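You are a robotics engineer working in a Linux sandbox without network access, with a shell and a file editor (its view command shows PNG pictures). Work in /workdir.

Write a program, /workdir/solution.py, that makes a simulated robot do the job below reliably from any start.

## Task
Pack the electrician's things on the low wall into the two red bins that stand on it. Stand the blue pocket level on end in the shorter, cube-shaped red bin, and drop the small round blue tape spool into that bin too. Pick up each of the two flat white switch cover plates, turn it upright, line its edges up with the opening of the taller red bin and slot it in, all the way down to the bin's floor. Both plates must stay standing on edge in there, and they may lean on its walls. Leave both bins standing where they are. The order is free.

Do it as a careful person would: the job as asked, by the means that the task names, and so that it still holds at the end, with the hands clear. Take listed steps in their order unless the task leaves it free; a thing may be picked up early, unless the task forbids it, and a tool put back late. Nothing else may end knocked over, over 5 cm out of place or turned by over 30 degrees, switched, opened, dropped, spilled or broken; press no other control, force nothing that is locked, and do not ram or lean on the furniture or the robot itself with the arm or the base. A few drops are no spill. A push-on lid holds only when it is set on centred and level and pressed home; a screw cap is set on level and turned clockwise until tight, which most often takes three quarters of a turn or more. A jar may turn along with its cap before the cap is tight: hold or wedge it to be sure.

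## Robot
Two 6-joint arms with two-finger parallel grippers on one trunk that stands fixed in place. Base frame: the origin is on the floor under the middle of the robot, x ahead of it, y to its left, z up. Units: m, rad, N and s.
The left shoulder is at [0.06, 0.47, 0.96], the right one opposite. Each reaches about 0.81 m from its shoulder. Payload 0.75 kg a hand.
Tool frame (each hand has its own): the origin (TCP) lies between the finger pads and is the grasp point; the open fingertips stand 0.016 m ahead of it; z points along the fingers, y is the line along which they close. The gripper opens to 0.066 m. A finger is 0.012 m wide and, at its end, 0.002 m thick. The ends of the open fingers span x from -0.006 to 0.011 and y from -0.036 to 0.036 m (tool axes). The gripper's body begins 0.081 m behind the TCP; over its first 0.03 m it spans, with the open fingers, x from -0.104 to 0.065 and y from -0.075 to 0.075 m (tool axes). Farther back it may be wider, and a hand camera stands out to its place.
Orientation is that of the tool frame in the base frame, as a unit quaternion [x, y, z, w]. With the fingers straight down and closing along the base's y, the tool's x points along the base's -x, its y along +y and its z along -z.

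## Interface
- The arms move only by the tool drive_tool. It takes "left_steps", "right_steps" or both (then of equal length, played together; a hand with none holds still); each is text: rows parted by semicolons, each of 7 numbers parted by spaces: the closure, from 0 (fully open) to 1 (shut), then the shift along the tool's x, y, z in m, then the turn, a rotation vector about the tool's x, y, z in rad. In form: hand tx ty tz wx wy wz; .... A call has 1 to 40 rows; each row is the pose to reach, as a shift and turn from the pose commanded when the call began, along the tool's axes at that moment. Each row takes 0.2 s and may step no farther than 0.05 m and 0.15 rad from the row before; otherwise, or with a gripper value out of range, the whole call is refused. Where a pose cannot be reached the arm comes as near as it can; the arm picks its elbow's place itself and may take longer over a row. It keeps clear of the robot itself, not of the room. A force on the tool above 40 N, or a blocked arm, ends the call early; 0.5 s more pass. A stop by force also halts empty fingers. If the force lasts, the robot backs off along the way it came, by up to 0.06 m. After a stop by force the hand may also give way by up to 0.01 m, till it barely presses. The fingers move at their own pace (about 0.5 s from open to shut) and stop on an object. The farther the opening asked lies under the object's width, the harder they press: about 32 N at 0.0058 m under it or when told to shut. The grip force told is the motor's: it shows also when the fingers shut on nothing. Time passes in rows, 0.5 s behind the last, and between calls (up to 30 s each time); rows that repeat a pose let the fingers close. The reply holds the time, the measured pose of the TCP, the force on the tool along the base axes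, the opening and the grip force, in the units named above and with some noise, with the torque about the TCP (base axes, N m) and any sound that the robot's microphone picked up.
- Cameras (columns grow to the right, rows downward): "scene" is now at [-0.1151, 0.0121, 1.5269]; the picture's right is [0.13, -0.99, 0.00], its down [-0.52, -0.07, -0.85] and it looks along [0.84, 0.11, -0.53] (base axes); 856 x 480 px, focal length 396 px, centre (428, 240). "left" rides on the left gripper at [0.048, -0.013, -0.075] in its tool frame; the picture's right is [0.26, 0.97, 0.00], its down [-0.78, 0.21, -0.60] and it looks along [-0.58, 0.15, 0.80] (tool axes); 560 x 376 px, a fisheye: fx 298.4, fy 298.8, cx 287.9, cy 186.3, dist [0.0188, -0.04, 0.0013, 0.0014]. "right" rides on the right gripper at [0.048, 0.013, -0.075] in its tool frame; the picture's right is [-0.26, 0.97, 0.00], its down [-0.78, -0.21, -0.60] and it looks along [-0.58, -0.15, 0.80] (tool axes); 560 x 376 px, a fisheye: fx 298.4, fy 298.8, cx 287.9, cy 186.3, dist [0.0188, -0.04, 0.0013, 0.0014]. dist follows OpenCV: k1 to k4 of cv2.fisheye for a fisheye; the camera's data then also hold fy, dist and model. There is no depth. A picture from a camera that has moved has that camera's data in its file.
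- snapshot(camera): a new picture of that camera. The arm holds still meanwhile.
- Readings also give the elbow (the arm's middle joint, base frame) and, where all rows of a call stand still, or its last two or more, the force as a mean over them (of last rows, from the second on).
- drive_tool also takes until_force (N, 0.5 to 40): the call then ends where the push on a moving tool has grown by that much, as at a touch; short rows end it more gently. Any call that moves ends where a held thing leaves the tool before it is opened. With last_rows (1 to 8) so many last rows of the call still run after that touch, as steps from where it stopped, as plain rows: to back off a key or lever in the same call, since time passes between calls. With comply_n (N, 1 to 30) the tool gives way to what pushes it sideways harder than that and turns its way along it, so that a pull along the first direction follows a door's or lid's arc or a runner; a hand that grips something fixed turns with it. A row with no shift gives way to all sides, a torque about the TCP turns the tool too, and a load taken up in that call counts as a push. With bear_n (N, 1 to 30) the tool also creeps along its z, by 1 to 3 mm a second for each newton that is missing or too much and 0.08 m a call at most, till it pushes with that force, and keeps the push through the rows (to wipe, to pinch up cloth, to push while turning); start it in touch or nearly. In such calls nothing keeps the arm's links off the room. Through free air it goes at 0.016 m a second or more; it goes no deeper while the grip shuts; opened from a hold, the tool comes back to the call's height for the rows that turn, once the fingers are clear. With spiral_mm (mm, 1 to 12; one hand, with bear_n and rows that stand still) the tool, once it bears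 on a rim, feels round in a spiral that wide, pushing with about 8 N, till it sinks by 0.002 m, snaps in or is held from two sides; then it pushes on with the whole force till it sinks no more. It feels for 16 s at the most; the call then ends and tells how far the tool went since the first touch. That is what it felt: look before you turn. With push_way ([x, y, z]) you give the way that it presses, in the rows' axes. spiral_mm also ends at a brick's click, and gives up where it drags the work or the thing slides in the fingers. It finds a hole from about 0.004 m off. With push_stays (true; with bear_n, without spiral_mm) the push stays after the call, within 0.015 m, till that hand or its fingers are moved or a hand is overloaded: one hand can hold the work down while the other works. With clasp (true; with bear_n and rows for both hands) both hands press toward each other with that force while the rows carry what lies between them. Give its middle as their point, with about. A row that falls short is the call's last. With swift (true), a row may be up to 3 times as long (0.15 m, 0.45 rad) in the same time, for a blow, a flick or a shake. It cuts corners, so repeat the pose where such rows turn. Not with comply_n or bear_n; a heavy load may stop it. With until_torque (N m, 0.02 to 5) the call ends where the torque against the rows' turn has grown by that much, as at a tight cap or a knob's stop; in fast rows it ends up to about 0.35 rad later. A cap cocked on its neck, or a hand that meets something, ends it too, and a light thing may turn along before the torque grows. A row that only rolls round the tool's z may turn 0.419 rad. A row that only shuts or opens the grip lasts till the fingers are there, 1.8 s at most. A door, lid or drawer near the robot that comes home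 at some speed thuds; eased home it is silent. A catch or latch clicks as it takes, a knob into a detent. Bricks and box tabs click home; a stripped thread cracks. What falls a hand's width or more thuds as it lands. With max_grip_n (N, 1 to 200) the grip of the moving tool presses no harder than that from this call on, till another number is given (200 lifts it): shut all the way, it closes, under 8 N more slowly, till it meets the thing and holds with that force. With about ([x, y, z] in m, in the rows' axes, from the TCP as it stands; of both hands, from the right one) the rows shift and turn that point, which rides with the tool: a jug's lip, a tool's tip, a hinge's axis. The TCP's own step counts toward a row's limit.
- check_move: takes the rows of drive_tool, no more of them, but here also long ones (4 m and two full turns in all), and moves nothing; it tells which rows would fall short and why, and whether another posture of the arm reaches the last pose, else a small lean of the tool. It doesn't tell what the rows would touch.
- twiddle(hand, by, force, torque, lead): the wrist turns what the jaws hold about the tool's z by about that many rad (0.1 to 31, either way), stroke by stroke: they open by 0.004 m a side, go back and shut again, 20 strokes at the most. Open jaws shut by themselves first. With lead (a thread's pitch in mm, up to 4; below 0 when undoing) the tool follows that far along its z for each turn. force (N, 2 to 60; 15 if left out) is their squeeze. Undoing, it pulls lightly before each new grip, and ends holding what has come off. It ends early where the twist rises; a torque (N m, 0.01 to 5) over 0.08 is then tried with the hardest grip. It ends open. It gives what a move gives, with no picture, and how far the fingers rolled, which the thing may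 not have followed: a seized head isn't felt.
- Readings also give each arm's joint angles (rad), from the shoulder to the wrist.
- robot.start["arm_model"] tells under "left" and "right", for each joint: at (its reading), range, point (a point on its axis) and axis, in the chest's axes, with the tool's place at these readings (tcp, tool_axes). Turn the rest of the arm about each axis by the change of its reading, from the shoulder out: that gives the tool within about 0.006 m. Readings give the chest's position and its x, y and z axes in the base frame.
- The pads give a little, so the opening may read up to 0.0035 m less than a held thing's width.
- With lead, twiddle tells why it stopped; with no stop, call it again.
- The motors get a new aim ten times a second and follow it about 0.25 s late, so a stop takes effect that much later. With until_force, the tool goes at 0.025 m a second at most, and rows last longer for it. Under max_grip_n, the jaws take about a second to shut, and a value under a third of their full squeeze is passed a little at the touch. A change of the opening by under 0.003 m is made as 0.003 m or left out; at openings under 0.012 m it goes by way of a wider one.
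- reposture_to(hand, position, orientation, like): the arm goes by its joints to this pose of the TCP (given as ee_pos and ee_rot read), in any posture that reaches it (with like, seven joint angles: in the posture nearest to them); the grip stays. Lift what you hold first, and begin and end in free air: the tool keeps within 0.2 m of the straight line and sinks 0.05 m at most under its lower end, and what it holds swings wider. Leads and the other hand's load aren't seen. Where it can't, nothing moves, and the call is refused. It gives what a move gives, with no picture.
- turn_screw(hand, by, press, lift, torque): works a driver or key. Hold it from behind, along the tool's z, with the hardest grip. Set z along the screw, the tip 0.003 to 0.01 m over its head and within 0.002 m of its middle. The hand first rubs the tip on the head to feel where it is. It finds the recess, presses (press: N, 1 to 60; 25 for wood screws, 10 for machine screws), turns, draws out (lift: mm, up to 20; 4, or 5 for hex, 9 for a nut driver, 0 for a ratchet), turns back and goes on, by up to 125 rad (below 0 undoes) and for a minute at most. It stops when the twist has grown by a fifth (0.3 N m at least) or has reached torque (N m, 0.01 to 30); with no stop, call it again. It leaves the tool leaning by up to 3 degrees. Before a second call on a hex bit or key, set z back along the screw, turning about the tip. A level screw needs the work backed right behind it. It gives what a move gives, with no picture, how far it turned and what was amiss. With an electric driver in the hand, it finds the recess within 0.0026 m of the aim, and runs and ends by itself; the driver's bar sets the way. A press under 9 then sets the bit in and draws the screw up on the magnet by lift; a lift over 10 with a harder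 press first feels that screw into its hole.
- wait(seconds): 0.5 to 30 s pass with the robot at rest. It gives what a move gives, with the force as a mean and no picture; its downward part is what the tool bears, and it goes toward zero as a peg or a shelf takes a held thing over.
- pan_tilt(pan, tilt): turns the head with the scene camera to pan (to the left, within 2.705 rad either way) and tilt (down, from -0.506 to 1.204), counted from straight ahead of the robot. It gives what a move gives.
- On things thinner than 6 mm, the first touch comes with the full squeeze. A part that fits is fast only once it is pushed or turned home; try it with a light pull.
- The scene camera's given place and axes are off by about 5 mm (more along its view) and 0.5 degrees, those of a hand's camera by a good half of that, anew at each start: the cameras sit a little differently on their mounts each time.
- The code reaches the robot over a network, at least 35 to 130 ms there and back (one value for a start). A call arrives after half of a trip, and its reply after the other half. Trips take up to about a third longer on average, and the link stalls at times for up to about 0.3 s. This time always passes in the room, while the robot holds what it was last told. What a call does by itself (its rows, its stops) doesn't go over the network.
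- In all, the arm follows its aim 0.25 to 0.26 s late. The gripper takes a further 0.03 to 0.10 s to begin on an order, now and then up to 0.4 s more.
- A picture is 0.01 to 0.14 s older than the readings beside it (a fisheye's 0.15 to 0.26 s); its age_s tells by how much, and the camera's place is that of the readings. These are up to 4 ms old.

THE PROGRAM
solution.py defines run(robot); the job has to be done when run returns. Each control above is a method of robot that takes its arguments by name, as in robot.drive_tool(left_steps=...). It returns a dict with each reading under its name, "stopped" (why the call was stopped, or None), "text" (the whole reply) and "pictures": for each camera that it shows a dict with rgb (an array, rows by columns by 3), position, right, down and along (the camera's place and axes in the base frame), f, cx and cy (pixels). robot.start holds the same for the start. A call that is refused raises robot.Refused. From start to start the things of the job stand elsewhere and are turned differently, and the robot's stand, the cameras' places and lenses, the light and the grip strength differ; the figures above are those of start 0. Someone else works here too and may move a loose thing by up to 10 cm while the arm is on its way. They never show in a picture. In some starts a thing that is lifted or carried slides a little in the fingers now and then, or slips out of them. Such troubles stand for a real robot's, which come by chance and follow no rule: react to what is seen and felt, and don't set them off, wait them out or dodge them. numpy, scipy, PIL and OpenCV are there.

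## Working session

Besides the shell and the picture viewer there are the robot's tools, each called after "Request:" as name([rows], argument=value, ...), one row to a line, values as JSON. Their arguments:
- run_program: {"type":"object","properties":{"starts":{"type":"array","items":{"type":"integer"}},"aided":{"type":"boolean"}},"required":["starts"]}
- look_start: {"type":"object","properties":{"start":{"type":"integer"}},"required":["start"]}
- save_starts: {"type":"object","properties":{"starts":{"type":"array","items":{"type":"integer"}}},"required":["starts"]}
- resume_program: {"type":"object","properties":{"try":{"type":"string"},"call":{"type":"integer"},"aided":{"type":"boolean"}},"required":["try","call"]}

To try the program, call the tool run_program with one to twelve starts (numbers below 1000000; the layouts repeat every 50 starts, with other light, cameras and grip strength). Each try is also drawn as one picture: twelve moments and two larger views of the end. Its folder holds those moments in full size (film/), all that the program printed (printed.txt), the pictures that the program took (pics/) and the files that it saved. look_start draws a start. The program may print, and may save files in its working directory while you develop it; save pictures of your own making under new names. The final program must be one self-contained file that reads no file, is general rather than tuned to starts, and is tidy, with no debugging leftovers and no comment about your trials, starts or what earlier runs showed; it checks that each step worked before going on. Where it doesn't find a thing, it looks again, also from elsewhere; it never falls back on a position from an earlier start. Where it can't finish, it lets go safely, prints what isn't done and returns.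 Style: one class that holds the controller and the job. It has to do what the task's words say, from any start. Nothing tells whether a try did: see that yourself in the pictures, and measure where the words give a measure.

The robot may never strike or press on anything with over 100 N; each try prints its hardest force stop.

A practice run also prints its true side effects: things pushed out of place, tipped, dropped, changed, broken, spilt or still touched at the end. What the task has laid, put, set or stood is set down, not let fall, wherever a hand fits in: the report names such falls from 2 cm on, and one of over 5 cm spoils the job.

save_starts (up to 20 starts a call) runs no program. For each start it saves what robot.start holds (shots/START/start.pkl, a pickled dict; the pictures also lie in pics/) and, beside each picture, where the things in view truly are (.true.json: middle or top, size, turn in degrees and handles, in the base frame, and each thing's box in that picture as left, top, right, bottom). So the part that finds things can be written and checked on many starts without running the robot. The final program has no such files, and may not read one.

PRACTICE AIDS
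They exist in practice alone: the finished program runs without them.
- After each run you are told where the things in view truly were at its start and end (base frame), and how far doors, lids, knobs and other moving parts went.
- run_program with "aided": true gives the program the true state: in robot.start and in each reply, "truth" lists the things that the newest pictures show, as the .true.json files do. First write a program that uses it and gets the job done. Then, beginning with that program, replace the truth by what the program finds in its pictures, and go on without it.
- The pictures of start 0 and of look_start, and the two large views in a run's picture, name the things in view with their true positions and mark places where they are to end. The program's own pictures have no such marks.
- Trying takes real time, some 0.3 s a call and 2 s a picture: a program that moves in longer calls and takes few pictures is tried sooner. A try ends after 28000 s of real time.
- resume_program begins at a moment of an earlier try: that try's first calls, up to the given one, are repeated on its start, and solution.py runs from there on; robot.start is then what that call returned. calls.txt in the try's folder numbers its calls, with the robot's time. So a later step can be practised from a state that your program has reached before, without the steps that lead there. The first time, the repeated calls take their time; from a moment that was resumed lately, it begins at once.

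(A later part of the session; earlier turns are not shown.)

```bash
cd /workdir/dev; cat p1_base.py
```

```text
"""Packs the level, the tape spool and both cover plates into the two red bins.

One Kalman filter holds the places of the things together with the errors of the cameras'
mounts and of the arms' joints. It is fed by fitting the things' outlines to the pictures.
Every grasp and path is chosen by a search over a model of the hands and the things.
"""
import itertools
import math
from functools import lru_cache, partial
from types import SimpleNamespace as Record

import cv2
import numpy as np
from scipy.ndimage import gaussian_filter1d
from scipy.spatial import ConvexHull
from scipy.spatial.transform import Rotation

HANDS = ("left", "right")
DEG = math.pi / 180
X, Y, Z = np.eye(3)
WALL_TOP, WALL_WIDTH = 0.872, 0.116
BIN_FLOOR, BIN_WALL = 0.004, 0.003
FULL_GAP = 0.066
FINGERTIP = np.array([0.003, 0.0, 0.016])
CAMERA = np.array([0.048, 0.0, -0.075])
WOOD = np.array([100.0, 82.0, 63.0])


# ---------------------------------------------------------------- rigid motions

def frame(position=(0, 0, 0), turn=(0, 0, 0)):
    """A pose from a position and a rotation vector."""
    pose = np.eye(4)
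    pose[:3, :3] = cv2.Rodrigues(np.array(turn, float))[0]
    pose[:3, 3] = position
    return pose


def spin(axis, angle):
    return frame(turn=axis * angle)


def turn_of(pose):
    return Rotation.from_matrix(pose[:3, :3]).as_rotvec()


def inverse(pose):
    result = np.eye(4)
    result[:3, :3] = pose[:3, :3].T
    result[:3, 3] = -pose[:3, 3] @ pose[:3, :3]
    return result


def carried(pose, points):
    return points @ pose[:3, :3].T + pose[:3, 3]


def between(a, b, share):
    step = inverse(a) @ b
    return a @ frame(step[:3, 3] * share, turn_of(step) * share)


def apart(a, b):
    """Distance and angle between two poses."""
    cosine = (np.sum(a[:3, :3] * b[:3, :3]) - 1) / 2
    return np.linalg.norm(a[:3, 3] - b[:3, 3]), math.acos(max(-1.0, min(1.0, cosine)))


def subdivided(poses, step, turn):
    """The poses with others put between them, at most step and turn apart."""
    path = [poses[0]]
    for a, b in zip(poses, poses[1:]):
        distance, angle = apart(a, b)
        count = max(1, math.ceil(max(distance / step, angle / turn)))
        path += [between(a, b, k / count) for k in range(1, count)] + [b]
    return path


def pointing(heading, tilt, roll=0.0):
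    """Fingers tilted from straight down toward a heading; with no roll the camera is below."""
    return spin(Z, heading) @ spin(Y, math.pi - tilt) @ spin(Z, roll)


def hanging(heading):
    """A thing's long axis straight down, with its width toward a heading."""
    return spin(Z, heading - math.pi / 2) @ spin(Y, math.pi / 2)


def heading_of(vector):
    return math.atan2(vector[1], vector[0])


def wrapped(angle, period=2 * math.pi):
    return (angle + period / 2) % period - period / 2


def unit(vectors):
    return vectors / (np.linalg.norm(vectors, axis=-1, keepdims=True) + 1e-12)


# ---------------------------------------------------------------- solids

def box(low, high):
    return np.array(list(itertools.product(*zip(low, high))), float)


def ring(length, width, radius, z, steps=4):
    """Points round a rectangle with rounded corners."""
    points = []
    for k, (sx, sy) in enumerate(((1, 1), (-1, 1), (-1, -1), (1, -1))):
        for angle in np.linspace(k, k + 1, steps) * math.pi / 2:
            points.append([sx * (length / 2 - radius) + radius * math.cos(angle),
                           sy * (width / 2 - radius) + radius * math.sin(angle), z])
    return np.array(points)


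def solid(corners, spacing=0.007):
    """A convex solid, as its faces' planes and points along its edges."""
    hull = ConvexHull(corners)
    planes = np.unique(hull.equations.round(6), axis=0)
    touches = np.abs(corners @ planes[:, :3].T + planes[:, 3]) < 1e-5
    points = [corners[hull.vertices]]
    for i, j in itertools.combinations(hull.vertices, 2):
        if np.sum(touches[i] & touches[j]) >= 2:
            count = int(np.linalg.norm(corners[i] - corners[j]) / spacing) + 2
            points.append(np.linspace(corners[i], corners[j], count)[1:-1])
    return Record(points=np.vstack(points), planes=planes, counts=[len(planes)])


def joined(solids):
    return Record(points=np.vstack([s.points for s in solids]),
                  planes=np.vstack([s.planes for s in solids]),
                  counts=[n for s in solids for n in s.counts])


def placed(body, pose):
    normals = body.planes[:, :3] @ pose[:3, :3].T
    planes = np.column_stack([normals, body.planes[:, 3] - normals @ pose[:3, 3]])
    return Record(points=carried(pose, body.points), planes=planes, counts=body.counts)


def firsts(body):
    return np.cumsum([0] + body.counts[:-1])


def clearance(a, b, limit=0.06):
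    """About the distance between two bodies, up to limit; below zero where they overlap."""
    least = limit
    for one, other in ((a, b), (b, a)):
        low, high = other.points.min(0) - limit, other.points.max(0) + limit
        near = one.points[np.all((one.points > low) & (one.points < high), axis=1)]
        if len(near):
            heights = other.planes[:, :3] @ near.T + other.planes[:, 3:]
            least = min(least, min(part.max(0).min() for part in np.split(heights, firsts(other)[1:])))
    return least


def room(body, poses, obstacles, needed=-1.0, limit=0.02):
    """The least clearance of a body over some poses; it stops looking once under needed."""
    least = limit
    for pose in poses:
        least = min(least, clearance(placed(body, pose), obstacles, limit))
        if least <= needed:
            break
    return least


def first_hit(body, origin, rays, swell=0.0):
    """How far each ray runs till it meets the body, grown by swell."""
    height = (body.planes[:, :3] @ origin + body.planes[:, 3] - swell)[:, None]
    slope = body.planes[:, :3] @ rays.T + 1e-12
    run = -height / slope
    enters = np.maximum.reduceat(np.where(slope < 0, run, -np.inf), firsts(body))
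    leaves = np.minimum.reduceat(np.where(slope > 0, run, np.inf), firsts(body))
    return np.where((enters < leaves) & (enters > 0), enters, np.inf).min(0)


def bin_model(length, width, height):
    low, high = -height / 2, height / 2
    skins = [np.vstack([ring(length - 0.017, width - 0.017, 0.006, low),
                        ring(length - 0.010, width - 0.010, 0.009, low + 0.0035),
                        ring(length, width, 0.009, high - 0.004)]),
             np.vstack([ring(length + 0.006, width + 0.006, 0.012, z) for z in (high - 0.004, high - 0.001)])]
    half = np.array([length, width]) / 2
    parts = [box([*(0.006 - half), low], [*(half - 0.006), low + BIN_FLOOR])]
    for axis, side in itertools.product((0, 1), (-1, 1)):
        corners = []
        for z, outer, inner in ((low, -0.005, -0.005 - BIN_WALL), (high, 0.003, -BIN_WALL)):
            for out, along in itertools.product((outer, inner), (-1, 1)):
                corner = [0, 0, z]
                corner[axis] = side * (half[axis] + out)
                corner[1 - axis] = along * (half[1 - axis] + outer - 0.003)
                corners.append(corner)
        parts.append(np.array(corners))
    return Record(size=np.array([length, width, height]), colour="red", skins=skins,
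                  hulls=[solid(skin) for skin in skins], body=joined([solid(part) for part in parts]))


def block_model(length, width, height, radius, colour, grips, steps=2):
    """A thing to pack; grips are the least and the most that the opening reads on it."""
    skin = np.vstack([ring(length, width, radius, z, steps) for z in (-height / 2, height / 2)])
    return Record(size=np.array([length, width, height]), colour=colour, grips=grips, skins=[skin], body=solid(skin))


MODELS = {"tall bin": bin_model(0.098, 0.088, 0.135),
          "cube bin": bin_model(0.100, 0.100, 0.095),
          "level": block_model(0.1695, 0.0315, 0.0215, 0.001, "blue", (0.026, 0.036)),
          "spool": block_model(0.052, 0.052, 0.013, 0.0259, "blue", (0.032, 0.056), 6),
          "plate": block_model(0.114, 0.070, 0.0055, 0.0005, "pale", (0.002, 0.008))}

# Slices of a finger: z, x from and to, y from and to (counted from half the opening).
FINGER = ((0.016, -0.003, 0.009, 0.000, 0.002), (-0.030, -0.020, 0.020, 0.003, 0.023),
          (-0.050, -0.027, 0.026, 0.004, 0.026), (-0.075, -0.027, 0.026, 0.005, 0.026))
# The corners between which the hand's camera sees a finger's outline.
FINGER_OUTLINE = np.array([[0.0129, 0.0126, -0.008], [0.0079, 0.0025, 0.016], [0.0079, 0.0001, 0.016],
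                           [-0.0017, 0.0, 0.016], [-0.0102, 0.0023, -0.008]])


@lru_cache(maxsize=None)
def fingers_model(millimetres):
    return joined([solid(np.array([[x, side * (millimetres / 2000 + y), z]
                                   for z, x0, x1, y0, y1 in FINGER for x in (x0, x1) for y in (y0, y1)]))
                   for side in (-1, 1)])


@lru_cache(maxsize=None)
def palm_model(hand):
    """The gripper behind its fingers: rail, motor, wrist, the block on its back, the camera."""
    y = -0.013 if hand == "left" else 0.013
    block = np.array([[x, side, z] for side in (-0.026, 0.026)
                      for x, z in ((-0.100, -0.093), (-0.114, -0.122), (-0.075, -0.139), (-0.060, -0.110))])
    return joined([solid(part) for part in (
        box((-0.020, -0.076, -0.100), (0.017, 0.076, -0.074)),
        box((-0.041, -0.020, -0.140), (0.030, 0.020, -0.086)),
        box((-0.045, -0.045, -0.225), (0.045, 0.045, -0.135)), block,
        box((0.015, y - 0.013, -0.095), (0.065, y + 0.013, -0.072)))])


@lru_cache(maxsize=None)
def hand_model(hand, millimetres):
    return joined([fingers_model(millimetres), palm_model(hand)])


WALL = solid(box((0, -1, -WALL_TOP), (WALL_WIDTH, 1, 0)), 0.012)
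LINK = solid(box((-0.04, -0.04, -0.03), (0.04, 0.04, 0.32)), 0.03)


# ---------------------------------------------------------------- pictures

def project(lens, camera, points):
    """Pixels of points in the base frame."""
    local = carried(inverse(camera), points)
    if lens.dist is None:
        return local[:, :2] / np.maximum(local[:, 2:], 1e-3) * lens.focal + lens.centre
    radius = np.hypot(local[:, 0], local[:, 1]) + 1e-12
    angle = np.arctan2(radius, local[:, 2])
    bent = angle * np.polyval([*lens.dist[::-1], 1], np.minimum(angle, 1.4) ** 2)
    return local[:, :2] * (bent / radius)[:, None] * lens.focal + lens.centre


def rays_of(lens, camera, pixels):
    """Directions of pixels in the base frame."""
    flat = (pixels - lens.centre) / lens.focal
    if lens.dist is None:
        return unit(np.column_stack([flat, np.ones(len(flat))])) @ camera[:3, :3].T
    angle = bent = np.hypot(flat[:, 0], flat[:, 1]) + 1e-12
    for _ in range(8):
        angle = bent / np.polyval([*lens.dist[::-1], 1], angle ** 2)
    return np.column_stack([flat * (np.sin(angle) / bent)[:, None], np.cos(angle)]) @ camera[:3, :3].T


def sampled(image, pixels):
    return cv2.remap(image, pixels.astype(np.float32), None, cv2.INTER_LINEAR)


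def ramp(value, low, high):
    return np.clip((value - low) / (high - low), 0, 1)


def likeness(colour, rgb):
    """How much pixels look like a colour, from 0 to 1."""
    total = rgb.sum(-1) + 20
    if colour == "red":
        return ramp((rgb[..., 0] - rgb[..., 1]) / total, 0.18, 0.32)
    if colour == "blue":
        return ramp((rgb[..., 2] - rgb[..., 0]) / total, 0.07, 0.18)
    return ramp(np.abs(rgb[..., 0] - rgb[..., 2]) / total, 0.115, 0.07) * ramp(total, 170, 320)


def tinge(colour, rgb):
    """How much of red or blue is left in pixels, also under a sheen."""
    return rgb @ np.array([1, -2, 1] if colour == "red" else [-1, 0, 1], np.float32) / (rgb.sum(-1) + 20)


def silhouette(eye, corners, focal):
    """Points along the outline of a convex solid, and the outline's direction at each."""
    sights = corners - eye
    along = unit(sights.mean(0))
    across = unit(np.cross(along, [0.3, 0.9, 0.1]))
    flat = sights @ np.array([across, np.cross(along, across)]).T / np.maximum(sights @ along, 1e-3)[:, None]
    rim = corners[cv2.convexHull(flat.astype(np.float32), returnPoints=False)[:, 0]]
    edges = np.roll(rim, -1, 0) - rim
    middles = rim + edges / 2 - eye
    lengths = focal * np.linalg.norm(np.cross(edges, middles), axis=1) / np.sum(middles ** 2, 1) + 1e-6
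    ends = np.cumsum(lengths)
    count = int(np.clip(ends[-1] / 3, 24, 160))
    runs = (np.arange(count) + 0.5) * ends[-1] / count
    k = np.searchsorted(ends, runs)
    return rim[k] + edges[k] * (1 - (ends[k] - runs) / lengths[k])[:, None], unit(edges[k])


def find_edges(view, pixels, normals, colour, reach):
    """Where, along each outward normal, a patch of that colour ends, how plainly, and if there is light to tell."""
    offsets = np.arange(-reach - 4, reach + 4.01, 0.5)
    line = pixels[:, None] + normals[:, None] * offsets[:, None]
    tangents = (normals[:, ::-1] * [1, -1])[:, None]
    rgb = gaussian_filter1d(sum(sampled(view.image, line + k * tangents) for k in (-1, 0, 1)) / 3, 1.2, axis=1)
    free = sampled(view.free, line) > 0.99
    inside, outside, offsets = rgb[:, 4:-12], rgb[:, 12:-4], offsets[8:-8]
    step = np.linalg.norm(inside - outside, axis=-1) + 1e-6
    brighter = (outside - inside).sum(-1) / ((outside + inside).sum(-1) + 20)
    if colour == "wall":
        score = ramp(brighter, 0.05, 0.3) * ramp(outside.sum(-1), 280, 420)
    elif colour == "dark":
        score = ramp(brighter, 0.03, 0.45)
    elif colour == "pale":
        score = likeness(colour, inside) * ramp(step / (np.linalg.norm(inside, axis=-1) + 10), 0.04, 0.3)
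        score *= np.where(brighter > 0, 0.6, 1)
    else:
        within, without = tinge(colour, inside), tinge(colour, outside)
        faint = ramp(within - without, 0.02, 0.08) * ramp(within, 0.0, 0.04) * ramp(without, 0.14, 0.07)
        score = np.maximum(likeness(colour, inside) - likeness(colour, outside), 0.5 * faint * ramp(step, 6, 16))
    score = score * free[:, 2:-14] * free[:, 14:-2]
    fall, way = -np.gradient(rgb, axis=1), (inside - outside) / step[..., None]
    sharpness = np.clip((fall[:, 8:-8] * way).sum(-1) / step, 0, 0.3)
    best = np.argmax(score * (1 + 2 * sharpness) * np.exp(-0.5 * (offsets / reach) ** 2), axis=1)
    rows, around = np.arange(len(best)), np.arange(-4, 5)
    peak = (fall[rows[:, None], best[:, None] + 8 + around] * way[rows, best][:, None]).sum(-1)
    peak = np.maximum(peak - 0.4 * peak.max(1, keepdims=True), 0) + 1e-9
    lit = inside[:, len(offsets) // 2].sum(-1) > (150 if colour == "pale" else 60)
    lit |= outside[:, len(offsets) // 2].sum(-1) > 150
    return offsets[best] + peak @ around / 2 / peak.sum(1), score[rows, best], lit


def verdict(agreement, telling, leverage):
    """How well an outline's telling points agree with a picture: all of them, and those that fix the worse axis."""
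    match = agreement[telling].mean() if telling.any() else 0.0
    weights = ramp(np.abs(leverage[telling]), 0.15, 0.5)
    return Record(match=match, shown=int(telling.sum()),
                  worst=((agreement[telling] @ weights + 4 * match) / (weights.sum(0) + 4)).min())


def blot_match(likely, outline, reach):
    """Slides an outline over a map; gives the scores of the shifts, and the shifts."""
    corner = np.floor(outline.min(0)).astype(int) - 5
    size = np.ceil(outline.max(0)).astype(int) + 6 - corner
    inside = np.zeros(size[::-1], np.uint8)
    cv2.fillConvexPoly(inside, cv2.convexHull(np.round((outline - corner) * 16).astype(np.int32)), 1, shift=4)
    border = cv2.dilate(inside, np.ones((5, 5), np.uint8)) - inside
    kernel = (inside / inside.sum() - 0.7 * border / border.sum()).astype(np.float32)
    columns, rows = (np.arange(c - reach, c + s + reach) for c, s in zip(corner, size))
    patch = sampled(likely, np.dstack(np.meshgrid(columns, rows)))
    shifts = np.dstack(np.meshgrid(*[np.arange(-reach, reach + 1)] * 2)).reshape(-1, 2)
    return cv2.matchTemplate(patch, kernel, cv2.TM_CCORR).ravel(), shifts


def best_of(candidates, rate, enough, least):
    """The candidate whose clearance, counted up to enough, most outweighs its cost.

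    Candidates are pairs of a cost (in metres of clearance) and a choice. rate gets a choice and
    the clearance that it needs to win; it gives a record with a clearance, or None.
    """
    best = None
    for cost, choice in sorted(candidates, key=lambda pair: pair[0]):
        needed = max(least, best.score + cost) if best else least
        if needed >= enough:
            break
        rated = rate(choice, needed)
        if rated and rated.clearance > needed:
            rated.score = min(rated.clearance, enough) - cost - getattr(rated, "cost", 0)
            if not best or rated.score > best.score:
                best = rated
    return best


def choices(*options):
    """Every combination of options, each a mapping from a value to its cost, as candidates."""
    return [(sum(option[value] for option, value in zip(options, choice)), choice)
            for choice in itertools.product(*options)]


def costs(values, rate, best=0):
    return {value: rate * abs(value - best) for value in values}


class Setback(Exception):
    """A step didn't work; the scene has to be looked at afresh."""
```

```bash
cd /workdir/dev; sed -n 1,300p p2_ctrl.py
```

```text
class Packer:
    """The controller and the job."""

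    MOUNT = {"scene": slice(0, 6), "left": slice(6, 12), "right": slice(12, 18)}
    JOINTS = {"left": slice(18, 24), "right": slice(24, 30)}
    NAMES = ("wall", "tall bin", "cube bin", "level", "spool", "first plate", "second plate")

    def __init__(self, robot):
        self.robot = robot
        self.reading = robot.start
        self.arms = {hand: self.read_arm(hand) for hand in HANDS}
        self.angles = {hand: self.read_joints(hand) for hand in HANDS}
        self.things = {name: Record(name=name, model=MODELS.get("plate" if "plate" in name else name),
                                    slot=slice(30 + 6 * k, 36 + 6 * k), pose=None, holder=None,
                                    packed=False, least=0.45, missed_at=None, lay_at=None)
                       for k, name in enumerate(self.NAMES)}
        self.wall, self.tall, self.cube, self.level, self.spool, *self.plates = self.things.values()
        spread = [0.005] * 3 + [0.6 * DEG] * 3 + ([0.002, 0.002, 0.004] + [0.35 * DEG] * 3) * 2
        spread += [angle * DEG for angle in (1, 1, 1.3, 3, 2.5, 3)] * 2 + [0] * 6 * len(self.things)
        self.state = np.zeros(len(spread))
        self.covariance = np.diag(np.square(spread))
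        self.gains = {}
        self.span, self.clutter = (0.0, 0.0), []

    # ------------------------------------------------------------ the arms' geometry

    def read_arm(self, hand):
        model = self.robot.start["arm_model"][hand]
        shoulder, elbow, wrist = (np.array(model["point"][k]) for k in (1, 3, 5))
        upper, fore = elbow - shoulder, wrist - elbow
        limits, q = np.delete(np.array(model["range"]), 2, 0), np.delete(self.reading[f"{hand}_joint angles"], 2)
        return Record(shoulder=shoulder + np.round(self.reading["chest position"], 3),
                      upper=np.linalg.norm(upper), fore=np.linalg.norm(fore),
                      palm=np.linalg.norm(model["tcp"] - wrist),
                      crook=model["at"][3] - math.acos(unit(upper) @ unit(fore)),
                      sense=model["axis"][0][2], low=limits[:, 0] + 0.06, high=limits[:, 1] - 0.06,
                      aim=None, goal=q, ways=np.zeros(6), trim=np.zeros(6),
                      gap=FULL_GAP, calibrated_at=q, way_out=[], calibrated=False)

    def read_joints(self, hand):
        """The joint readings, refined by the finer reading of the tool's position."""
        q = np.delete(self.reading[f"{hand}_joint angles"], 2)
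        here = self.links(hand, q)[2][:3, 3]
        slope = np.array([self.links(hand, q + 1e-5 * way)[2][:3, 3] - here for way in np.eye(6)]).T * 1e5
        return q + np.linalg.pinv(slope, rcond=0.1) @ (self.reading[f"{hand}_ee_pos"] - here)

    def joints(self, hand):
        return self.angles[hand]

    def links(self, hand, q):
        """Poses of the upper arm, the forearm and the tool."""
        arm = self.arms[hand]
        upper = frame(arm.shoulder, Z * arm.sense * q[0]) @ spin(Y, q[1] + arm.crook)
        fore = upper @ frame(Z * arm.upper, Y * (q[2] - arm.crook))
        wrist = fore @ frame(Z * arm.fore, Z * arm.sense * q[3]) @ spin(Y, q[4])
        return upper, fore, wrist @ frame(Z * arm.palm, Z * arm.sense * q[5])

    def tool_at(self, hand, q, state=None):
        """Where the tool truly is when the joints read q."""
        return self.links(hand, q + (self.state if state is None else state)[self.JOINTS[hand]])[2]

    def tool(self, hand):
        return self.tool_at(hand, self.joints(hand))

    def postures(self, hand, pose):
        """The joint readings that put the tool at a pose."""
        arm = self.arms[hand]
        wrist = pose[:3, 3] - pose[:3, 2] * arm.palm - arm.shoulder
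        cosine = (wrist @ wrist - arm.upper ** 2 - arm.fore ** 2) / (2 * arm.upper * arm.fore)
        if not -0.99 < cosine < math.cos(0.2):
            return []
        bend, heading = math.acos(cosine), heading_of(wrist)
        lean = (math.atan2(math.hypot(wrist[0], wrist[1]), wrist[2])
                - math.atan2(arm.fore * math.sin(bend), arm.upper + arm.fore * cosine))
        rest = (spin(Z, heading) @ spin(Y, lean + bend))[:3, :3].T @ pose[:3, :3]
        found = []
        for flip in (1, -1):
            q = np.array([arm.sense * heading, lean - arm.crook, bend + arm.crook,
                          arm.sense * math.atan2(flip * rest[1, 2], flip * rest[0, 2]),
                          flip * math.acos(max(-1.0, min(1.0, rest[2, 2]))),
                          arm.sense * math.atan2(flip * rest[2, 1], -flip * rest[2, 0])])
            q -= self.state[self.JOINTS[hand]]
            if np.all(q > arm.low) and np.all(q < arm.high):
                found.append(q)
        return found

    def posture(self, hand, pose, near):
        return min(self.postures(hand, pose), key=lambda q: np.abs(q - near).sum(), default=None)

    def trace(self, hand, poses, start):
        """Joint readings along a path from a posture, or None if the arm can't follow it."""
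        path = [start]
        for pose in poses:
            q = self.posture(hand, pose, path[-1])
            if q is None or np.abs(q - path[-1]).max() > 0.7:
                return None
            path.append(q)
        return path[1:]

    def entry(self, hand, poses):
        """The easiest posture from which the arm can follow a path, with its cost, or None."""
        path = subdivided(poses, 0.025, 0.2)
        traces = [self.trace(hand, path, q) for q in self.postures(hand, poses[0])]
        return min((Record(q=trace[0], cost=max(self.strain(hand, q) for q in trace)) for trace in traces if trace),
                   key=lambda entry: entry.cost, default=None)

    def strain(self, hand, q):
        """A cost for postures that are twisted, stretched or near the wrist's dead point."""
        arm = self.arms[hand]
        return (0.0004 * abs(q[3]) + 0.0001 * abs(q[5]) + 0.01 * max(0, 0.3 - abs(q[4]))
                + 0.01 * max(0, 0.5 - q[2] + arm.crook)
                + 0.01 * max(0, 0.25 - min(np.min(q - arm.low), np.min(arm.high - q))))

    # ------------------------------------------------------------ what stands in the way

    def place(self, thing):
        return self.tool(thing.holder) @ thing.pose if thing.holder else thing.pose

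    def held(self, hand):
        return next((thing for thing in self.things.values() if thing.holder == hand), None)

    def obstacles(self, *but, wall=True):
        bodies = [placed(thing.model.body, thing.pose) for thing in self.things.values()
                  if thing.pose is not None and not thing.holder and thing is not self.wall
                  and not any(thing is other for other in but)]
        if wall:
            bodies.append(placed(WALL, self.wall.pose))
        return joined(bodies + self.clutter)

    def fence_off(self):
        """Keeps the hands away from whatever stands on the wall beyond the job's things."""
        for thing in self.things.values():
            if thing.model and thing.pose is not None and not thing.holder:
                along = placed(thing.model.body, thing.pose).points[:, 1]
                self.span = min(self.span[0], along.min()), max(self.span[1], along.max())
        near = self.wall.pose[0, 3]
        self.clutter = [solid(box((near - 0.01, end + side * start, WALL_TOP),
                                  (near + WALL_WIDTH + 0.01, end + side * 0.5, WALL_TOP + height)), 0.015)
                        for side, end in zip((-1, 1), self.span) for start, height in ((0.006, 0.075), (0.13, 0.35))]

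    # ------------------------------------------------------------ moving

    def lag(self, hand, q, ways):
        """How far the joints come to rest beyond their aim, by weight and by friction."""
        upper, fore, tool = self.links(hand, q)
        out = unit(np.cross(upper[:3, 1], Z))
        wrist = tool[:3, 3] - tool[:3, 2] * self.arms[hand].palm
        elbow_out, wrist_out, tool_out = ((point - upper[:3, 3]) @ out for point in (fore[:3, 3], wrist, tool[:3, 3]))
        at_shoulder = 0.010 * elbow_out + 0.022 * wrist_out + 0.018 * tool_out + 0.005
        at_elbow = 0.008 * (wrist_out + tool_out - 2 * elbow_out)
        sag = np.array([0, at_shoulder, at_elbow, 0, 0.02 * (tool_out - wrist_out), 0])
        return sag - ways * np.array([0.002, 0.68 * at_shoulder, 0.005, 0.003, 0.004, 0.005])

    def aim_for(self, hand, q):
        """The joint aims that bring the arm from its last goal to q."""
        arm = self.arms[hand]
        arm.ways = np.where(np.abs(q - arm.goal) > 0.001, np.sign(q - arm.goal), arm.ways)
        arm.goal = q
        return q + arm.trim - self.lag(hand, q, arm.ways)

    def order(self, control, **arguments):
        reply = getattr(self.robot, control)(**arguments)
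        if "left_ee_pos" in reply:
            self.reading = reply
            self.angles = {hand: self.read_joints(hand) for hand in HANDS}
        return reply

    def drive(self, hand, aims, **options):
        """Sends tool poses as rows, with the opening last asked for."""
        arm = self.arms[hand]
        aims = subdivided([arm.aim] + aims, 0.045, 0.14)[1:]
        for k in range(0, len(aims), 40):
            steps = [inverse(arm.aim) @ aim for aim in aims[k:k + 40]]
            rows = [[1 - arm.gap / FULL_GAP, *step[:3, 3], *turn_of(step)] for step in steps]
            text = "; ".join(" ".join(f"{value:.5f}" for value in row) for row in rows)
            reply = self.order("drive_tool", **{f"{hand}_steps": text}, **options)
            arm.aim = arm.aim @ steps[-1]
            if reply["stopped"]:
                self.lose_aim(hand)
                raise Setback(f"the {hand} arm was stopped: {reply['stopped']}")

    def lose_aim(self, hand):
        """After a stop the arm aims at about where it is."""
        arm = self.arms[hand]
        arm.goal, arm.ways, arm.trim = self.joints(hand), np.zeros(6), np.zeros(6)
        arm.aim = self.links(hand, arm.goal - self.lag(hand, arm.goal, arm.ways))[2]

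    def follow(self, hand, poses, speed=0.08):
        """Moves the tool along straight lines through the poses."""
        arm = self.arms[hand]
        path = subdivided([self.tool_at(hand, arm.goal)] + poses, speed * 0.2, speed * 1.2)[1:]
        postures = self.trace(hand, path, arm.goal)
        if postures is None:
            raise Setback(f"a path is out of the {hand} arm's reach")
        aims = [self.links(hand, self.aim_for(hand, q))[2] for q in postures]
        self.drive(hand, aims + aims[-1:])

    def settle(self, hand, tolerance=0.002):
        """Corrects the aim till the readings are at the goal."""
        arm = self.arms[hand]
        for _ in range(3):
            q = self.joints(hand)
            distance, angle = apart(self.tool_at(hand, q), self.tool_at(hand, arm.goal))
            if distance < tolerance and angle < 8 * tolerance:
                return
            short = np.where(np.abs(arm.goal - q) > 0.002, arm.goal - q, 0)
            onward = short * arm.ways >= 0
            arm.trim = np.clip(arm.trim + np.where(onward, 0.8, 0.4) * short, -0.02, 0.02)
            arm.ways = np.where(onward | (np.abs(short) < 0.004), arm.ways, -arm.ways)
            self.drive(hand, [self.links(hand, self.aim_for(hand, arm.goal))[2]] * 2)

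    def set_gap(self, hand, gap):
        arm = self.arms[hand]
        arm.gap = gap
        self.drive(hand, [arm.aim] * 3)

    def swing(self, hand, q, stride=0.9):
        """Moves by the joints, in stretches short enough to stay on the planned path."""
        arm = self.arms[hand]
        start = arm.goal
        count = max(1, math.ceil(np.max(np.abs(q - start) * [1, 1, 1, 0.7, 1, 0.4]) / stride))
        arm.trim = np.zeros(6)
        for k in range(1, count + 1):
            reached, stop = arm.goal, start + (q - start) * k / count
            aim = self.aim_for(hand, stop)
            pose = self.links(hand, aim)[2]
            try:
                reply = self.order("reposture_to", hand=hand, position=pose[:3, 3].tolist(),
                                   orientation=Rotation.from_matrix(pose[:3, :3]).as_quat().tolist(),
                                   like=np.insert(aim, 2, 0).tolist())
            except self.robot.Refused as refusal:
                arm.goal = reached
                if stride < 0.15:
                    raise Setback(f"the {hand} arm refused a move: {refusal}") from None
                self.swing(hand, stop, stride / 2.5)
                continue
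            arm.aim = pose
            if reply["stopped"]:
                self.lose_aim(hand)
                raise Setback(f"the {hand} arm was stopped: {reply['stopped']}")

    def hops(self, hand, start, goal, point):
        """Ways from start to goal that keep a point of the tool, as seen from above, on the line between."""
        arm = self.arms[hand]

        def spot(q):
            return carried(self.tool_at(hand, q), point)

        def bent(q, target):
            for _ in range(5):
                slope = np.array([spot(q + 1e-4 * way) - spot(q) for way in np.eye(6)[:3]]).T * 1e4
                q = q + np.r_[np.clip(np.linalg.pinv(slope, rcond=0.05) @ (target - spot(q)), -0.3, 0.3), 0, 0, 0]
                q = np.clip(q, np.maximum(arm.low, [-9, -9, arm.crook + 0.3, -9, -9, -9]), arm.high)
            return q

        a, b, found = spot(start), spot(goal), []
        shares = np.linspace(0, 1, max(5, math.ceil(np.abs(goal - start).max() / 0.6) + 2))[1:-1]
        for up, (sets_off, arrives) in itertools.product((0, 0.03, 0.06, 0.1), ((0, 1), (0.3, 1), (0.2, 0.75))):
            targets = [a + (b - a) * [s, ramp(s, sets_off, arrives), s ** 0.5] + Z * up * math.sin(math.pi * s) ** 0.5
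                       for s in shares]
            found.append((0.05 * up, [bent(start + (goal - start) * s, target) for s, target in zip(shares, targets)]))
        return found

    def route(self, hand, start, goal):
        """Postures from start to goal between which the hand and its load stay clear."""
        obstacles, load = self.obstacles(), self.held(hand)
        model = hand_model(hand, round(max(self.arms[hand].gap, self.reading[f"{hand}_finger_gap"]) * 1000))
        if load:
            model = joined([model, placed(load.model.body, load.pose)])

        def room_at(q):
            return clearance(placed(model, self.tool_at(hand, q)), obstacles, 0.04)

        def detours(q):
            shifts = ((0, 0.05), (0, 0.1), (0, 0.16), (0.06, 0.03), (0.06, 0.1), (0.13, 0.06), (0.2, 0.15))
            moved = [(back, up, self.posture(hand, frame((-back, 0, up)) @ self.tool_at(hand, q), q))
                     for back, up in shifts]
            return [(0.02 * up + 0.04 * back, via) for back, up, via in moved if via is not None]

        @lru_cache(maxsize=None)
        def stretch(a, b):
            a, b = np.array(a), np.array(b)
            count = math.ceil(np.abs(b - a) @ [0.6, 0.6, 0.5, 0.2, 0.3, 0.12] / 0.04) + 2
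            return min(room_at(q) for q in np.linspace(a, b, count))

        def rate(vias, _):
            stops = [tuple(q) for q in (start, *vias, goal)]
            return Record(stops=[*vias, goal], clearance=min(map(stretch, stops, stops[1:])))

        first, middle, last = detours(start), detours((start + goal) / 2), detours(goal)
        candidates = [(0, [])] + [(cost, [via]) for cost, via in first + middle + last]
        candidates += [(a + b, [one, two]) for (a, one), (b, two) in itertools.product(first, last)]
        if load and np.abs(goal - start).max() > 0.25:
            candidates = [(cost + 0.012, vias) for cost, vias in candidates] + self.hops(hand, start, goal, load.pose[:3, 3])
        enough = min(0.035, room_at(start), room_at(goal))
        best = best_of(candidates, rate, enough, min(0.012, enough - 0.004))
        if not best:
            raise Setback(f"no clear way for the {hand} arm")
        return best.stops
```

```bash
cd /workdir/dev; sed -n 300,600p p2_ctrl.py
```

```text
    def travel(self, hand, q):
        for stop in self.route(hand, self.arms[hand].goal, q):
            self.swing(hand, stop)

    def parking(self, hand):
        y = self.arms[hand].shoulder[1]
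        return self.postures(hand, frame((0.27, y + math.copysign(0.08, y), 1.16)) @ pointing(0, 0))[0]

    # ------------------------------------------------------------ the filter

    def put(self, thing, pose, spread, holder=None):
        """Starts a thing's estimate afresh, in the base frame or in that of the hand that holds it."""
        thing.pose, thing.holder = pose, holder
        self.covariance[thing.slot] = self.covariance[:, thing.slot] = 0
        self.blur(thing.slot, spread)

    def blur(self, slot, spread):
        self.covariance[slot, slot] += np.diag(np.square(spread))

    def doubt(self, thing, shift, turn):
        """Allows that a thing on the wall has slid and turned."""
        self.blur(thing.slot, [shift, shift, 0, 0, 0, turn])

    @staticmethod
    def corrected(thing, state):
        """A thing's pose with its part of a state; held things turn about the grip."""
        error = state[thing.slot]
        pivot = np.zeros(3) if thing.holder else thing.pose[:3, 3]
        return frame(pivot + error[:3], error[3:]) @ frame(-pivot) @ thing.pose

    def poses_in(self, view, state):
        """The camera's pose and the things' poses that a state stands for."""
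        tools = {hand: self.tool_at(hand, view.joints[hand], state) for hand in HANDS}
        mount = state[self.MOUNT[view.camera]]
        camera = tools.get(view.camera, np.eye(4)) @ view.mount @ frame(mount[:3], mount[3:])
        return [camera] + [tools.get(thing.holder, np.eye(4)) @ self.corrected(thing, state)
                           for thing in self.things.values() if thing.pose is not None]

    def take(self, camera):
        """A new picture, in colours set by the wall's wood, with the robot's own parts masked."""
        self.order("wait", seconds=0.5)
        picture = self.order("snapshot", camera=camera)["pictures"][camera]
        told = frame(picture["position"])
        told[:3, :3] = Rotation.from_matrix(np.array([picture[k] for k in ("right", "down", "along")]).T).as_matrix()
        joints = {hand: self.joints(hand) for hand in HANDS}
        lens = Record(focal=np.array([picture["f"], picture.get("fy", picture["f"])]),
                      centre=np.array([picture["cx"], picture["cy"]]) - 0.5, dist=picture.get("dist"))
        mount = told if camera == "scene" else inverse(self.links(camera, joints[camera])[2]) @ told
        view = Record(camera=camera, lens=lens, mount=mount, joints=joints, image=picture["rgb"].astype(np.float32))
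        pose = self.poses_in(view, self.state)[0]
        height, width = view.image.shape[:2]
        grid = np.dstack(np.meshgrid(np.arange(1.5, width, 4), np.arange(1.5, height, 4)))
        rays = rays_of(lens, pose, grid.reshape(-1, 2))
        covered = np.zeros(len(rays), bool)
        for hand in HANDS:
            upper, fore, tool = self.links(hand, joints[hand] + self.state[self.JOINTS[hand]])
            parts = [placed(fingers_model(round(self.reading[f"{hand}_finger_gap"] * 1000)), tool)]
            if hand != camera:
                parts += [placed(palm_model(hand), tool), placed(LINK, fore), placed(LINK, upper)]
            covered |= np.isfinite(first_hit(joined(parts), pose[:3, 3], rays, 0.003 if hand == camera else 0.005))
        if lens.dist is not None:
            covered |= rays @ pose[:3, 2] < math.cos(1.0)
        view.free = cv2.resize(1 - covered.reshape(grid.shape[:2]).astype(np.float32), (width, height))
        if self.wall.pose is not None:
            self.balance(view, pose)
        return view

    def balance(self, view, camera):
        along = camera[1, 3] * (view.camera != "scene") + np.linspace(-0.35, 0.35, 100)
        spots = carried(self.wall.pose, np.array([[x, y, 0] for x in (0.035, 0.06, 0.085) for y in along]))
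        pixels = project(view.lens, camera, spots)[None]
        rgb = sampled(view.image, pixels)[sampled(view.free, pixels) > 0.99] + 1
        wood = rgb[(rgb[:, 0] > 1.25 * rgb[:, 2]) & (rgb[:, 0] < 1.45 * rgb[:, 1]) & (rgb[:, 1] > 25)]
        if len(wood) > 40 and camera[2, 3] > WALL_TOP + 0.08:
            self.gains[view.camera] = WOOD / np.median(wood, axis=0)
        view.image *= np.asarray(self.gains.get(view.camera, 1), np.float32)

    def outline(self, view, camera, thing, pose, others):
        """The points of a thing's outline that the picture should show, with pixels and normals."""
        eye = camera[:3, 3]
        if thing is self.wall:
            edge = inverse(pose) @ [*eye, 1]
            along = edge[1] + np.tan(np.linspace(-1.2, 1.2, 80)) * math.hypot(edge[0], edge[2])
            points = carried(pose, np.outer(along[(np.abs(along) < 0.7) & (edge[0] < -0.012) & (edge[2] > 0)], Y))
            ways, inward = np.tile(Y, (len(points), 1)), X + Z
        else:
            parts = [silhouette(eye, carried(pose, skin), view.lens.focal[0]) for skin in thing.model.skins]
            if len(parts) == 2:
                for k, (points, ways) in enumerate(list(parts)):
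                    alone = np.isinf(first_hit(placed(thing.model.hulls[1 - k], pose), eye, unit(points - eye), 0.0004))
                    parts[k] = points[alone], ways[alone]
            points, ways = (np.vstack(part) for part in zip(*parts))
            inward = pose[:3, 3] - points
        pixels = project(view.lens, camera, points)
        normals = unit(project(view.lens, camera, points + ways * 1e-4) - pixels)[:, ::-1] * [1, -1]
        normals *= -np.sign(np.sum(normals * (project(view.lens, camera, points + inward * 1e-3) - pixels), 1))[:, None]
        shown = (points - eye) @ camera[:3, 2] > 0.02
        if shown.any():
            shown &= sampled(view.free, pixels[:, None] + normals[:, None] * [[-3], [3]]).min(1) > 0.99
            for body in others:
                hit = first_hit(body, eye, unit(points - eye), 0.001)
                shown &= hit > np.linalg.norm(points - eye, axis=1) - 0.004
        return points[shown], pixels[shown], normals[shown]

    def fit(self, view, only=None):
        """Fits the outlines to a picture; gives the new state and how well each thing matches."""
        known = [thing for thing in self.things.values() if thing.pose is not None]
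        values, vectors = np.linalg.eigh(self.covariance)
        root = (vectors * np.sqrt(np.maximum(values, 0)))[:, values > 1e-12]
        before = np.array(self.poses_in(view, self.state))
        steps = [np.array(self.poses_in(view, self.state + 1e-3 * way)) @ np.linalg.inv(before) for way in root.T]
        twists = np.array([np.column_stack([s[:, :3, 3], s[:, [2, 0, 1], [1, 2, 0]]]) for s in steps]).T * 1e3
        amounts, dropped = np.zeros(root.shape[1]), set()
        for stage, widest in enumerate((45, 30, 20, 12, 7, 4, 3, 3)):
            camera, *poses = self.poses_in(view, self.state + root @ amounts)
            bodies = [thing.model and placed(thing.model.body, pose) for thing, pose in zip(known, poses)]
            if camera[2, 3] < WALL_TOP + 0.01:
                bodies[0] = placed(WALL, poses[0])
            slopes, misses, weights, noises, reaches, report = [], [], [], [], [], {}
            for k, (thing, pose) in enumerate(zip(known, poses)):
                if not any(thing is other for other in only) if only else thing.packed and thing is not self.level:
                    continue
                others = [body for j, body in enumerate(bodies) if j != k and body
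                          and (j * k == 0 or apart(pose, poses[j])[0] < 0.4)]
                points, pixels, normals = self.outline(view, camera, thing, pose, others)
                report[thing.name] = Record(match=0.0, worst=0.0, shown=0, pixels=pixels, found=pixels[:0])
                if len(points) < 4:
                    continue
                pull = np.column_stack([np.sum((project(view.lens, camera, points + 1e-5 * axis) - pixels) * normals, 1)
                                        for axis in (X, Y, Z)]) * 1e5
                slope = np.hstack([pull, np.cross(points, pull)]) @ (twists[:, k + 1] - twists[:, 0])
                reach = round(np.clip(2.5 * np.linalg.norm(slope, axis=1).max() + 2, 3, widest))
                miss, plain, lit = find_edges(view, pixels, normals, thing.model.colour if thing.model else "wall", reach)
                noise = np.hypot(0.45, 0.0005 * np.linalg.norm(pull, axis=1))
                good = plain > 0.3
                report[thing.name] = verdict(good * np.exp(-0.5 * (miss / (1.5 * noise)) ** 2), lit | good, unit(pull) @ pose[:3, :2])
                report[thing.name].pixels, report[thing.name].found = pixels, (pixels + normals * miss[:, None])[good]
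                if stage == 6 and report[thing.name].match < 0.3:
                    dropped.add(thing.name)
                if thing.name not in dropped:
                    slopes.append(slope[good])
                    misses.append(miss[good] + slope[good] @ amounts)
                    weights.append(plain[good] * min(0.35, 16 / len(points)))
                    noises.append(noise[good])
                    reaches.append(np.full(good.sum(), reach))
            information = np.eye(len(amounts))
            if not slopes:
                amounts = 0 * amounts
                break
            slope, miss, weight, noise, reach = map(np.concatenate, (slopes, misses, weights, noises, reaches))
            for narrowing in (2, 4, 6, 8):
                scale = np.maximum(reach / narrowing, noise)
                trust = weight / scale ** 2 / (1 + ((miss - slope @ amounts) / (2 * scale)) ** 2) ** 2
                information = np.eye(len(amounts)) + slope.T @ (slope * trust[:, None])
                amounts = np.linalg.solve(information, slope.T @ (trust * miss))
        return Record(state=self.state + root @ amounts, covariance=root @ np.linalg.solve(information, root.T),
                      report=report, surprise=amounts @ amounts)

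    def absorb(self, view):
        """Takes what a picture tells into the filter."""
        for hand, arm in self.arms.items():
            moved = min(1.0, np.abs(view.joints[hand] - arm.calibrated_at).max())
            self.blur(self.JOINTS[hand], np.array([0.05, 0.08, 0.1, 0.2, 0.2, 0.2]) * DEG * math.sqrt(moved))
            arm.calibrated_at = view.joints[hand]
        result = self.fit(view)
        self.state, self.covariance = result.state, result.covariance
        for thing in (thing for thing in self.things.values() if thing.pose is not None):
            thing.pose = self.corrected(thing, self.state)
            self.state[thing.slot] = 0
            if thing is not self.wall and not thing.holder:
                self.doubt(thing, 0.0003, 0.2 * DEG)
        return view

    def sight_fingers(self, hand):
        """Finds how a hand's camera sits on its mount, from where it shows the open fingers."""
        view, slot = self.take(hand), self.MOUNT[hand]
        view.free[:] = 1
        points, ways = [], []
        for side, k in itertools.product((-1, 1), (0, 2, 3)):
            a, b = (FINGER_OUTLINE[k:k + 2] + Y * self.reading[f"{hand}_finger_gap"] / 2) * [1, side, 1]
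            points += list(np.linspace(a, b, 12)[1:-1])
            ways += [side * unit(a - b)] * 10
        points, ways = np.array(points), np.array(ways)

        def pixels_at(error, shift=0.0):
            return project(view.lens, view.mount @ frame(error[:3], error[3:]), points + shift * ways)

        error, prior = np.zeros(6), np.linalg.inv(self.covariance[slot, slot])
        for reach in (25, 20, 12, 8, 5, 3):
            pixels = pixels_at(error)
            normals = unit(pixels_at(error, 1e-4) - pixels)[:, ::-1] * [1, -1]
            miss, plain, _ = find_edges(view, pixels, normals, "dark", reach)
            slope = np.array([np.sum((pixels_at(error + 1e-6 * way) - pixels) * normals, 1) for way in np.eye(6)]).T * 1e6
            miss += slope @ error
            for scale in (reach, reach / 3, reach / 5):
                trust = 0.2 * (plain > 0.2) / scale ** 2 / (1 + ((miss - slope @ error) / scale) ** 2) ** 2
                information = prior + slope.T @ (slope * trust[:, None])
                error = np.linalg.solve(information, slope.T @ (trust * miss))
        if np.mean((plain > 0.2) & (np.abs(miss - slope @ error) < 1)) > 0.7:
            self.state[slot], self.covariance[slot, slot] = error, np.linalg.inv(information)

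    def look(self, camera):
        return self.absorb(self.take(camera))

    def trial(self, view, thing, pose, spread):
        """Starts a thing afresh at a pose; tells how well the picture bears that out, and the pose fitted."""
        self.put(thing, pose, spread, thing.holder)
        result = self.fit(view, [thing])
        seen = result.report[thing.name]
        seen.score = seen.match * seen.shown / (seen.shown + 10) - 0.002 * result.surprise
        seen.pose = self.corrected(thing, result.state)
        return seen

    def choose(self, view, thing, poses, spread):
        """Starts a thing afresh at whichever of some poses the picture bears out best."""
        best = max((self.trial(view, thing, pose, spread) for pose in poses), key=lambda trial: trial.score)
        self.put(thing, best.pose, spread, thing.holder)
        return best

    # ------------------------------------------------------------ finding things

    def find_wall(self, view):
        """The wall's near edge, where its white face meets its darker top."""
        camera = self.poses_in(view, self.state)[0]
        xs, ys = np.arange(0.35, 0.8, 0.002), np.linspace(-0.4, 0.4, 81)
        spots = np.array([[x, y, WALL_TOP] for x in xs for y in ys])
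        bright = np.median(sampled(view.image, project(view.lens, camera, spots).reshape(len(xs), -1, 2)).sum(-1), 1)
        edge = xs[np.argmin(gaussian_filter1d(bright, 1.5, order=1))]
        self.put(self.wall, frame((edge, 0, WALL_TOP)), [0.008, 0, 0, 0, 0, 0])
        self.balance(view, camera)

    def sightings(self, view, model):
        """Poses on the wall at which a model covers a blot of its colour, best first."""
        camera = self.poses_in(view, self.state)[0]
        likely = likeness(model.colour, view.image)
        if model.colour == "pale":
            likely *= ramp(view.image.sum(-1), 330, 420)
        middle, height = self.wall.pose[0, 3] + WALL_WIDTH / 2, WALL_TOP + model.size[2] / 2
        yaws = [0] if model is MODELS["spool"] else np.arange(0, 90 if model is MODELS["cube bin"] else 180, 10) * DEG
        found = []
        for y, yaw in itertools.product(np.arange(-0.75, 0.76, 0.05), yaws):
            pose = frame((middle, y, height), Z * yaw)
            outline = project(view.lens, camera, carried(pose, np.vstack(model.skins)))
            scores, shifts = blot_match(likely, outline, 22)
            if scores.max() < 0.4:
                continue
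            rays = rays_of(view.lens, camera, project(view.lens, camera, pose[None, :3, 3]) + shifts)
            spots = camera[:3, 3] + rays * (height - camera[2, 3]) / rays[:, 2:]
            scores[(np.abs(spots[:, 0] - middle) > WALL_WIDTH / 2) | (np.abs(spots[:, 1] - y) > 0.028)] = 0
            k = np.argmax(scores)
            score = scores[k]
            if model.colour == "pale":
                slot = carried(frame(spots[k], Z * yaw), np.outer([-0.007, 0, 0.007], X))
                score += 0.15 * (1 - sampled(likely, project(view.lens, camera, slot)[None]).mean()) - 0.1
            if score > 0.4:
                found.append((score, frame(spots[k], Z * yaw)))
        return sorted(found, key=lambda pair: -pair[0])

    def offers(self, view, thing, spread):
        """A thing's likeliest places in a picture, each with a score."""
        tried, found = [], []
        for score, pose in self.sightings(view, thing.model):
            if len(tried) < 5 and all(apart(pose, other)[0] > 0.025 for other in tried):
                tried.append(pose)
                for turn in (0, 90 * DEG) if thing is self.tall else (0,):
                    trial = self.trial(view, thing, pose @ spin(Z, turn), spread)
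                    if trial.score > 0.35:
                        found.append((trial.score + score, trial.pose))
        thing.pose = None
        return found

    def taken(self, thing, pose):
        """Whether a place belongs to another thing that looks like this one."""
        body = placed(thing.model.body, pose)
        return any(apart(pose, other.pose)[0] < {"red": 0.08, "pale": 0.06, "blue": 0.03}[thing.model.colour]
                   or thing.model.colour == "blue" and clearance(body, placed(other.model.body, other.pose)) < -0.004
                   for other in self.things.values()
                   if other.model and other.model.colour == thing.model.colour and other.pose is not None
                   and not other.holder)

    def find(self, view, wanted):
        """Finds things anew in a picture from the head; gives those that aren't there."""
        spread = [0.007, 0.005, 0, 0, 0, 5 * DEG]
        for thing in wanted:
            thing.pose = thing.holder = None
        for colour in ("red", "blue", "pale"):
            group = [thing for thing in wanted if thing.model.colour == colour]
            kinds = {id(thing.model): thing for thing in group}
            offers = {kind: self.offers(view, thing, spread) for kind, thing in kinds.items()}
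            ranked = [(*offer, thing) for thing in group for offer in offers[id(thing.model)]]
            for _, pose, thing in sorted(ranked, key=lambda offer: -offer[0]):
                if thing.pose is None and not self.taken(thing, pose):
                    self.put(thing, pose, spread)
        self.absorb(view)
        return [thing for thing in wanted if thing.pose is None]
```

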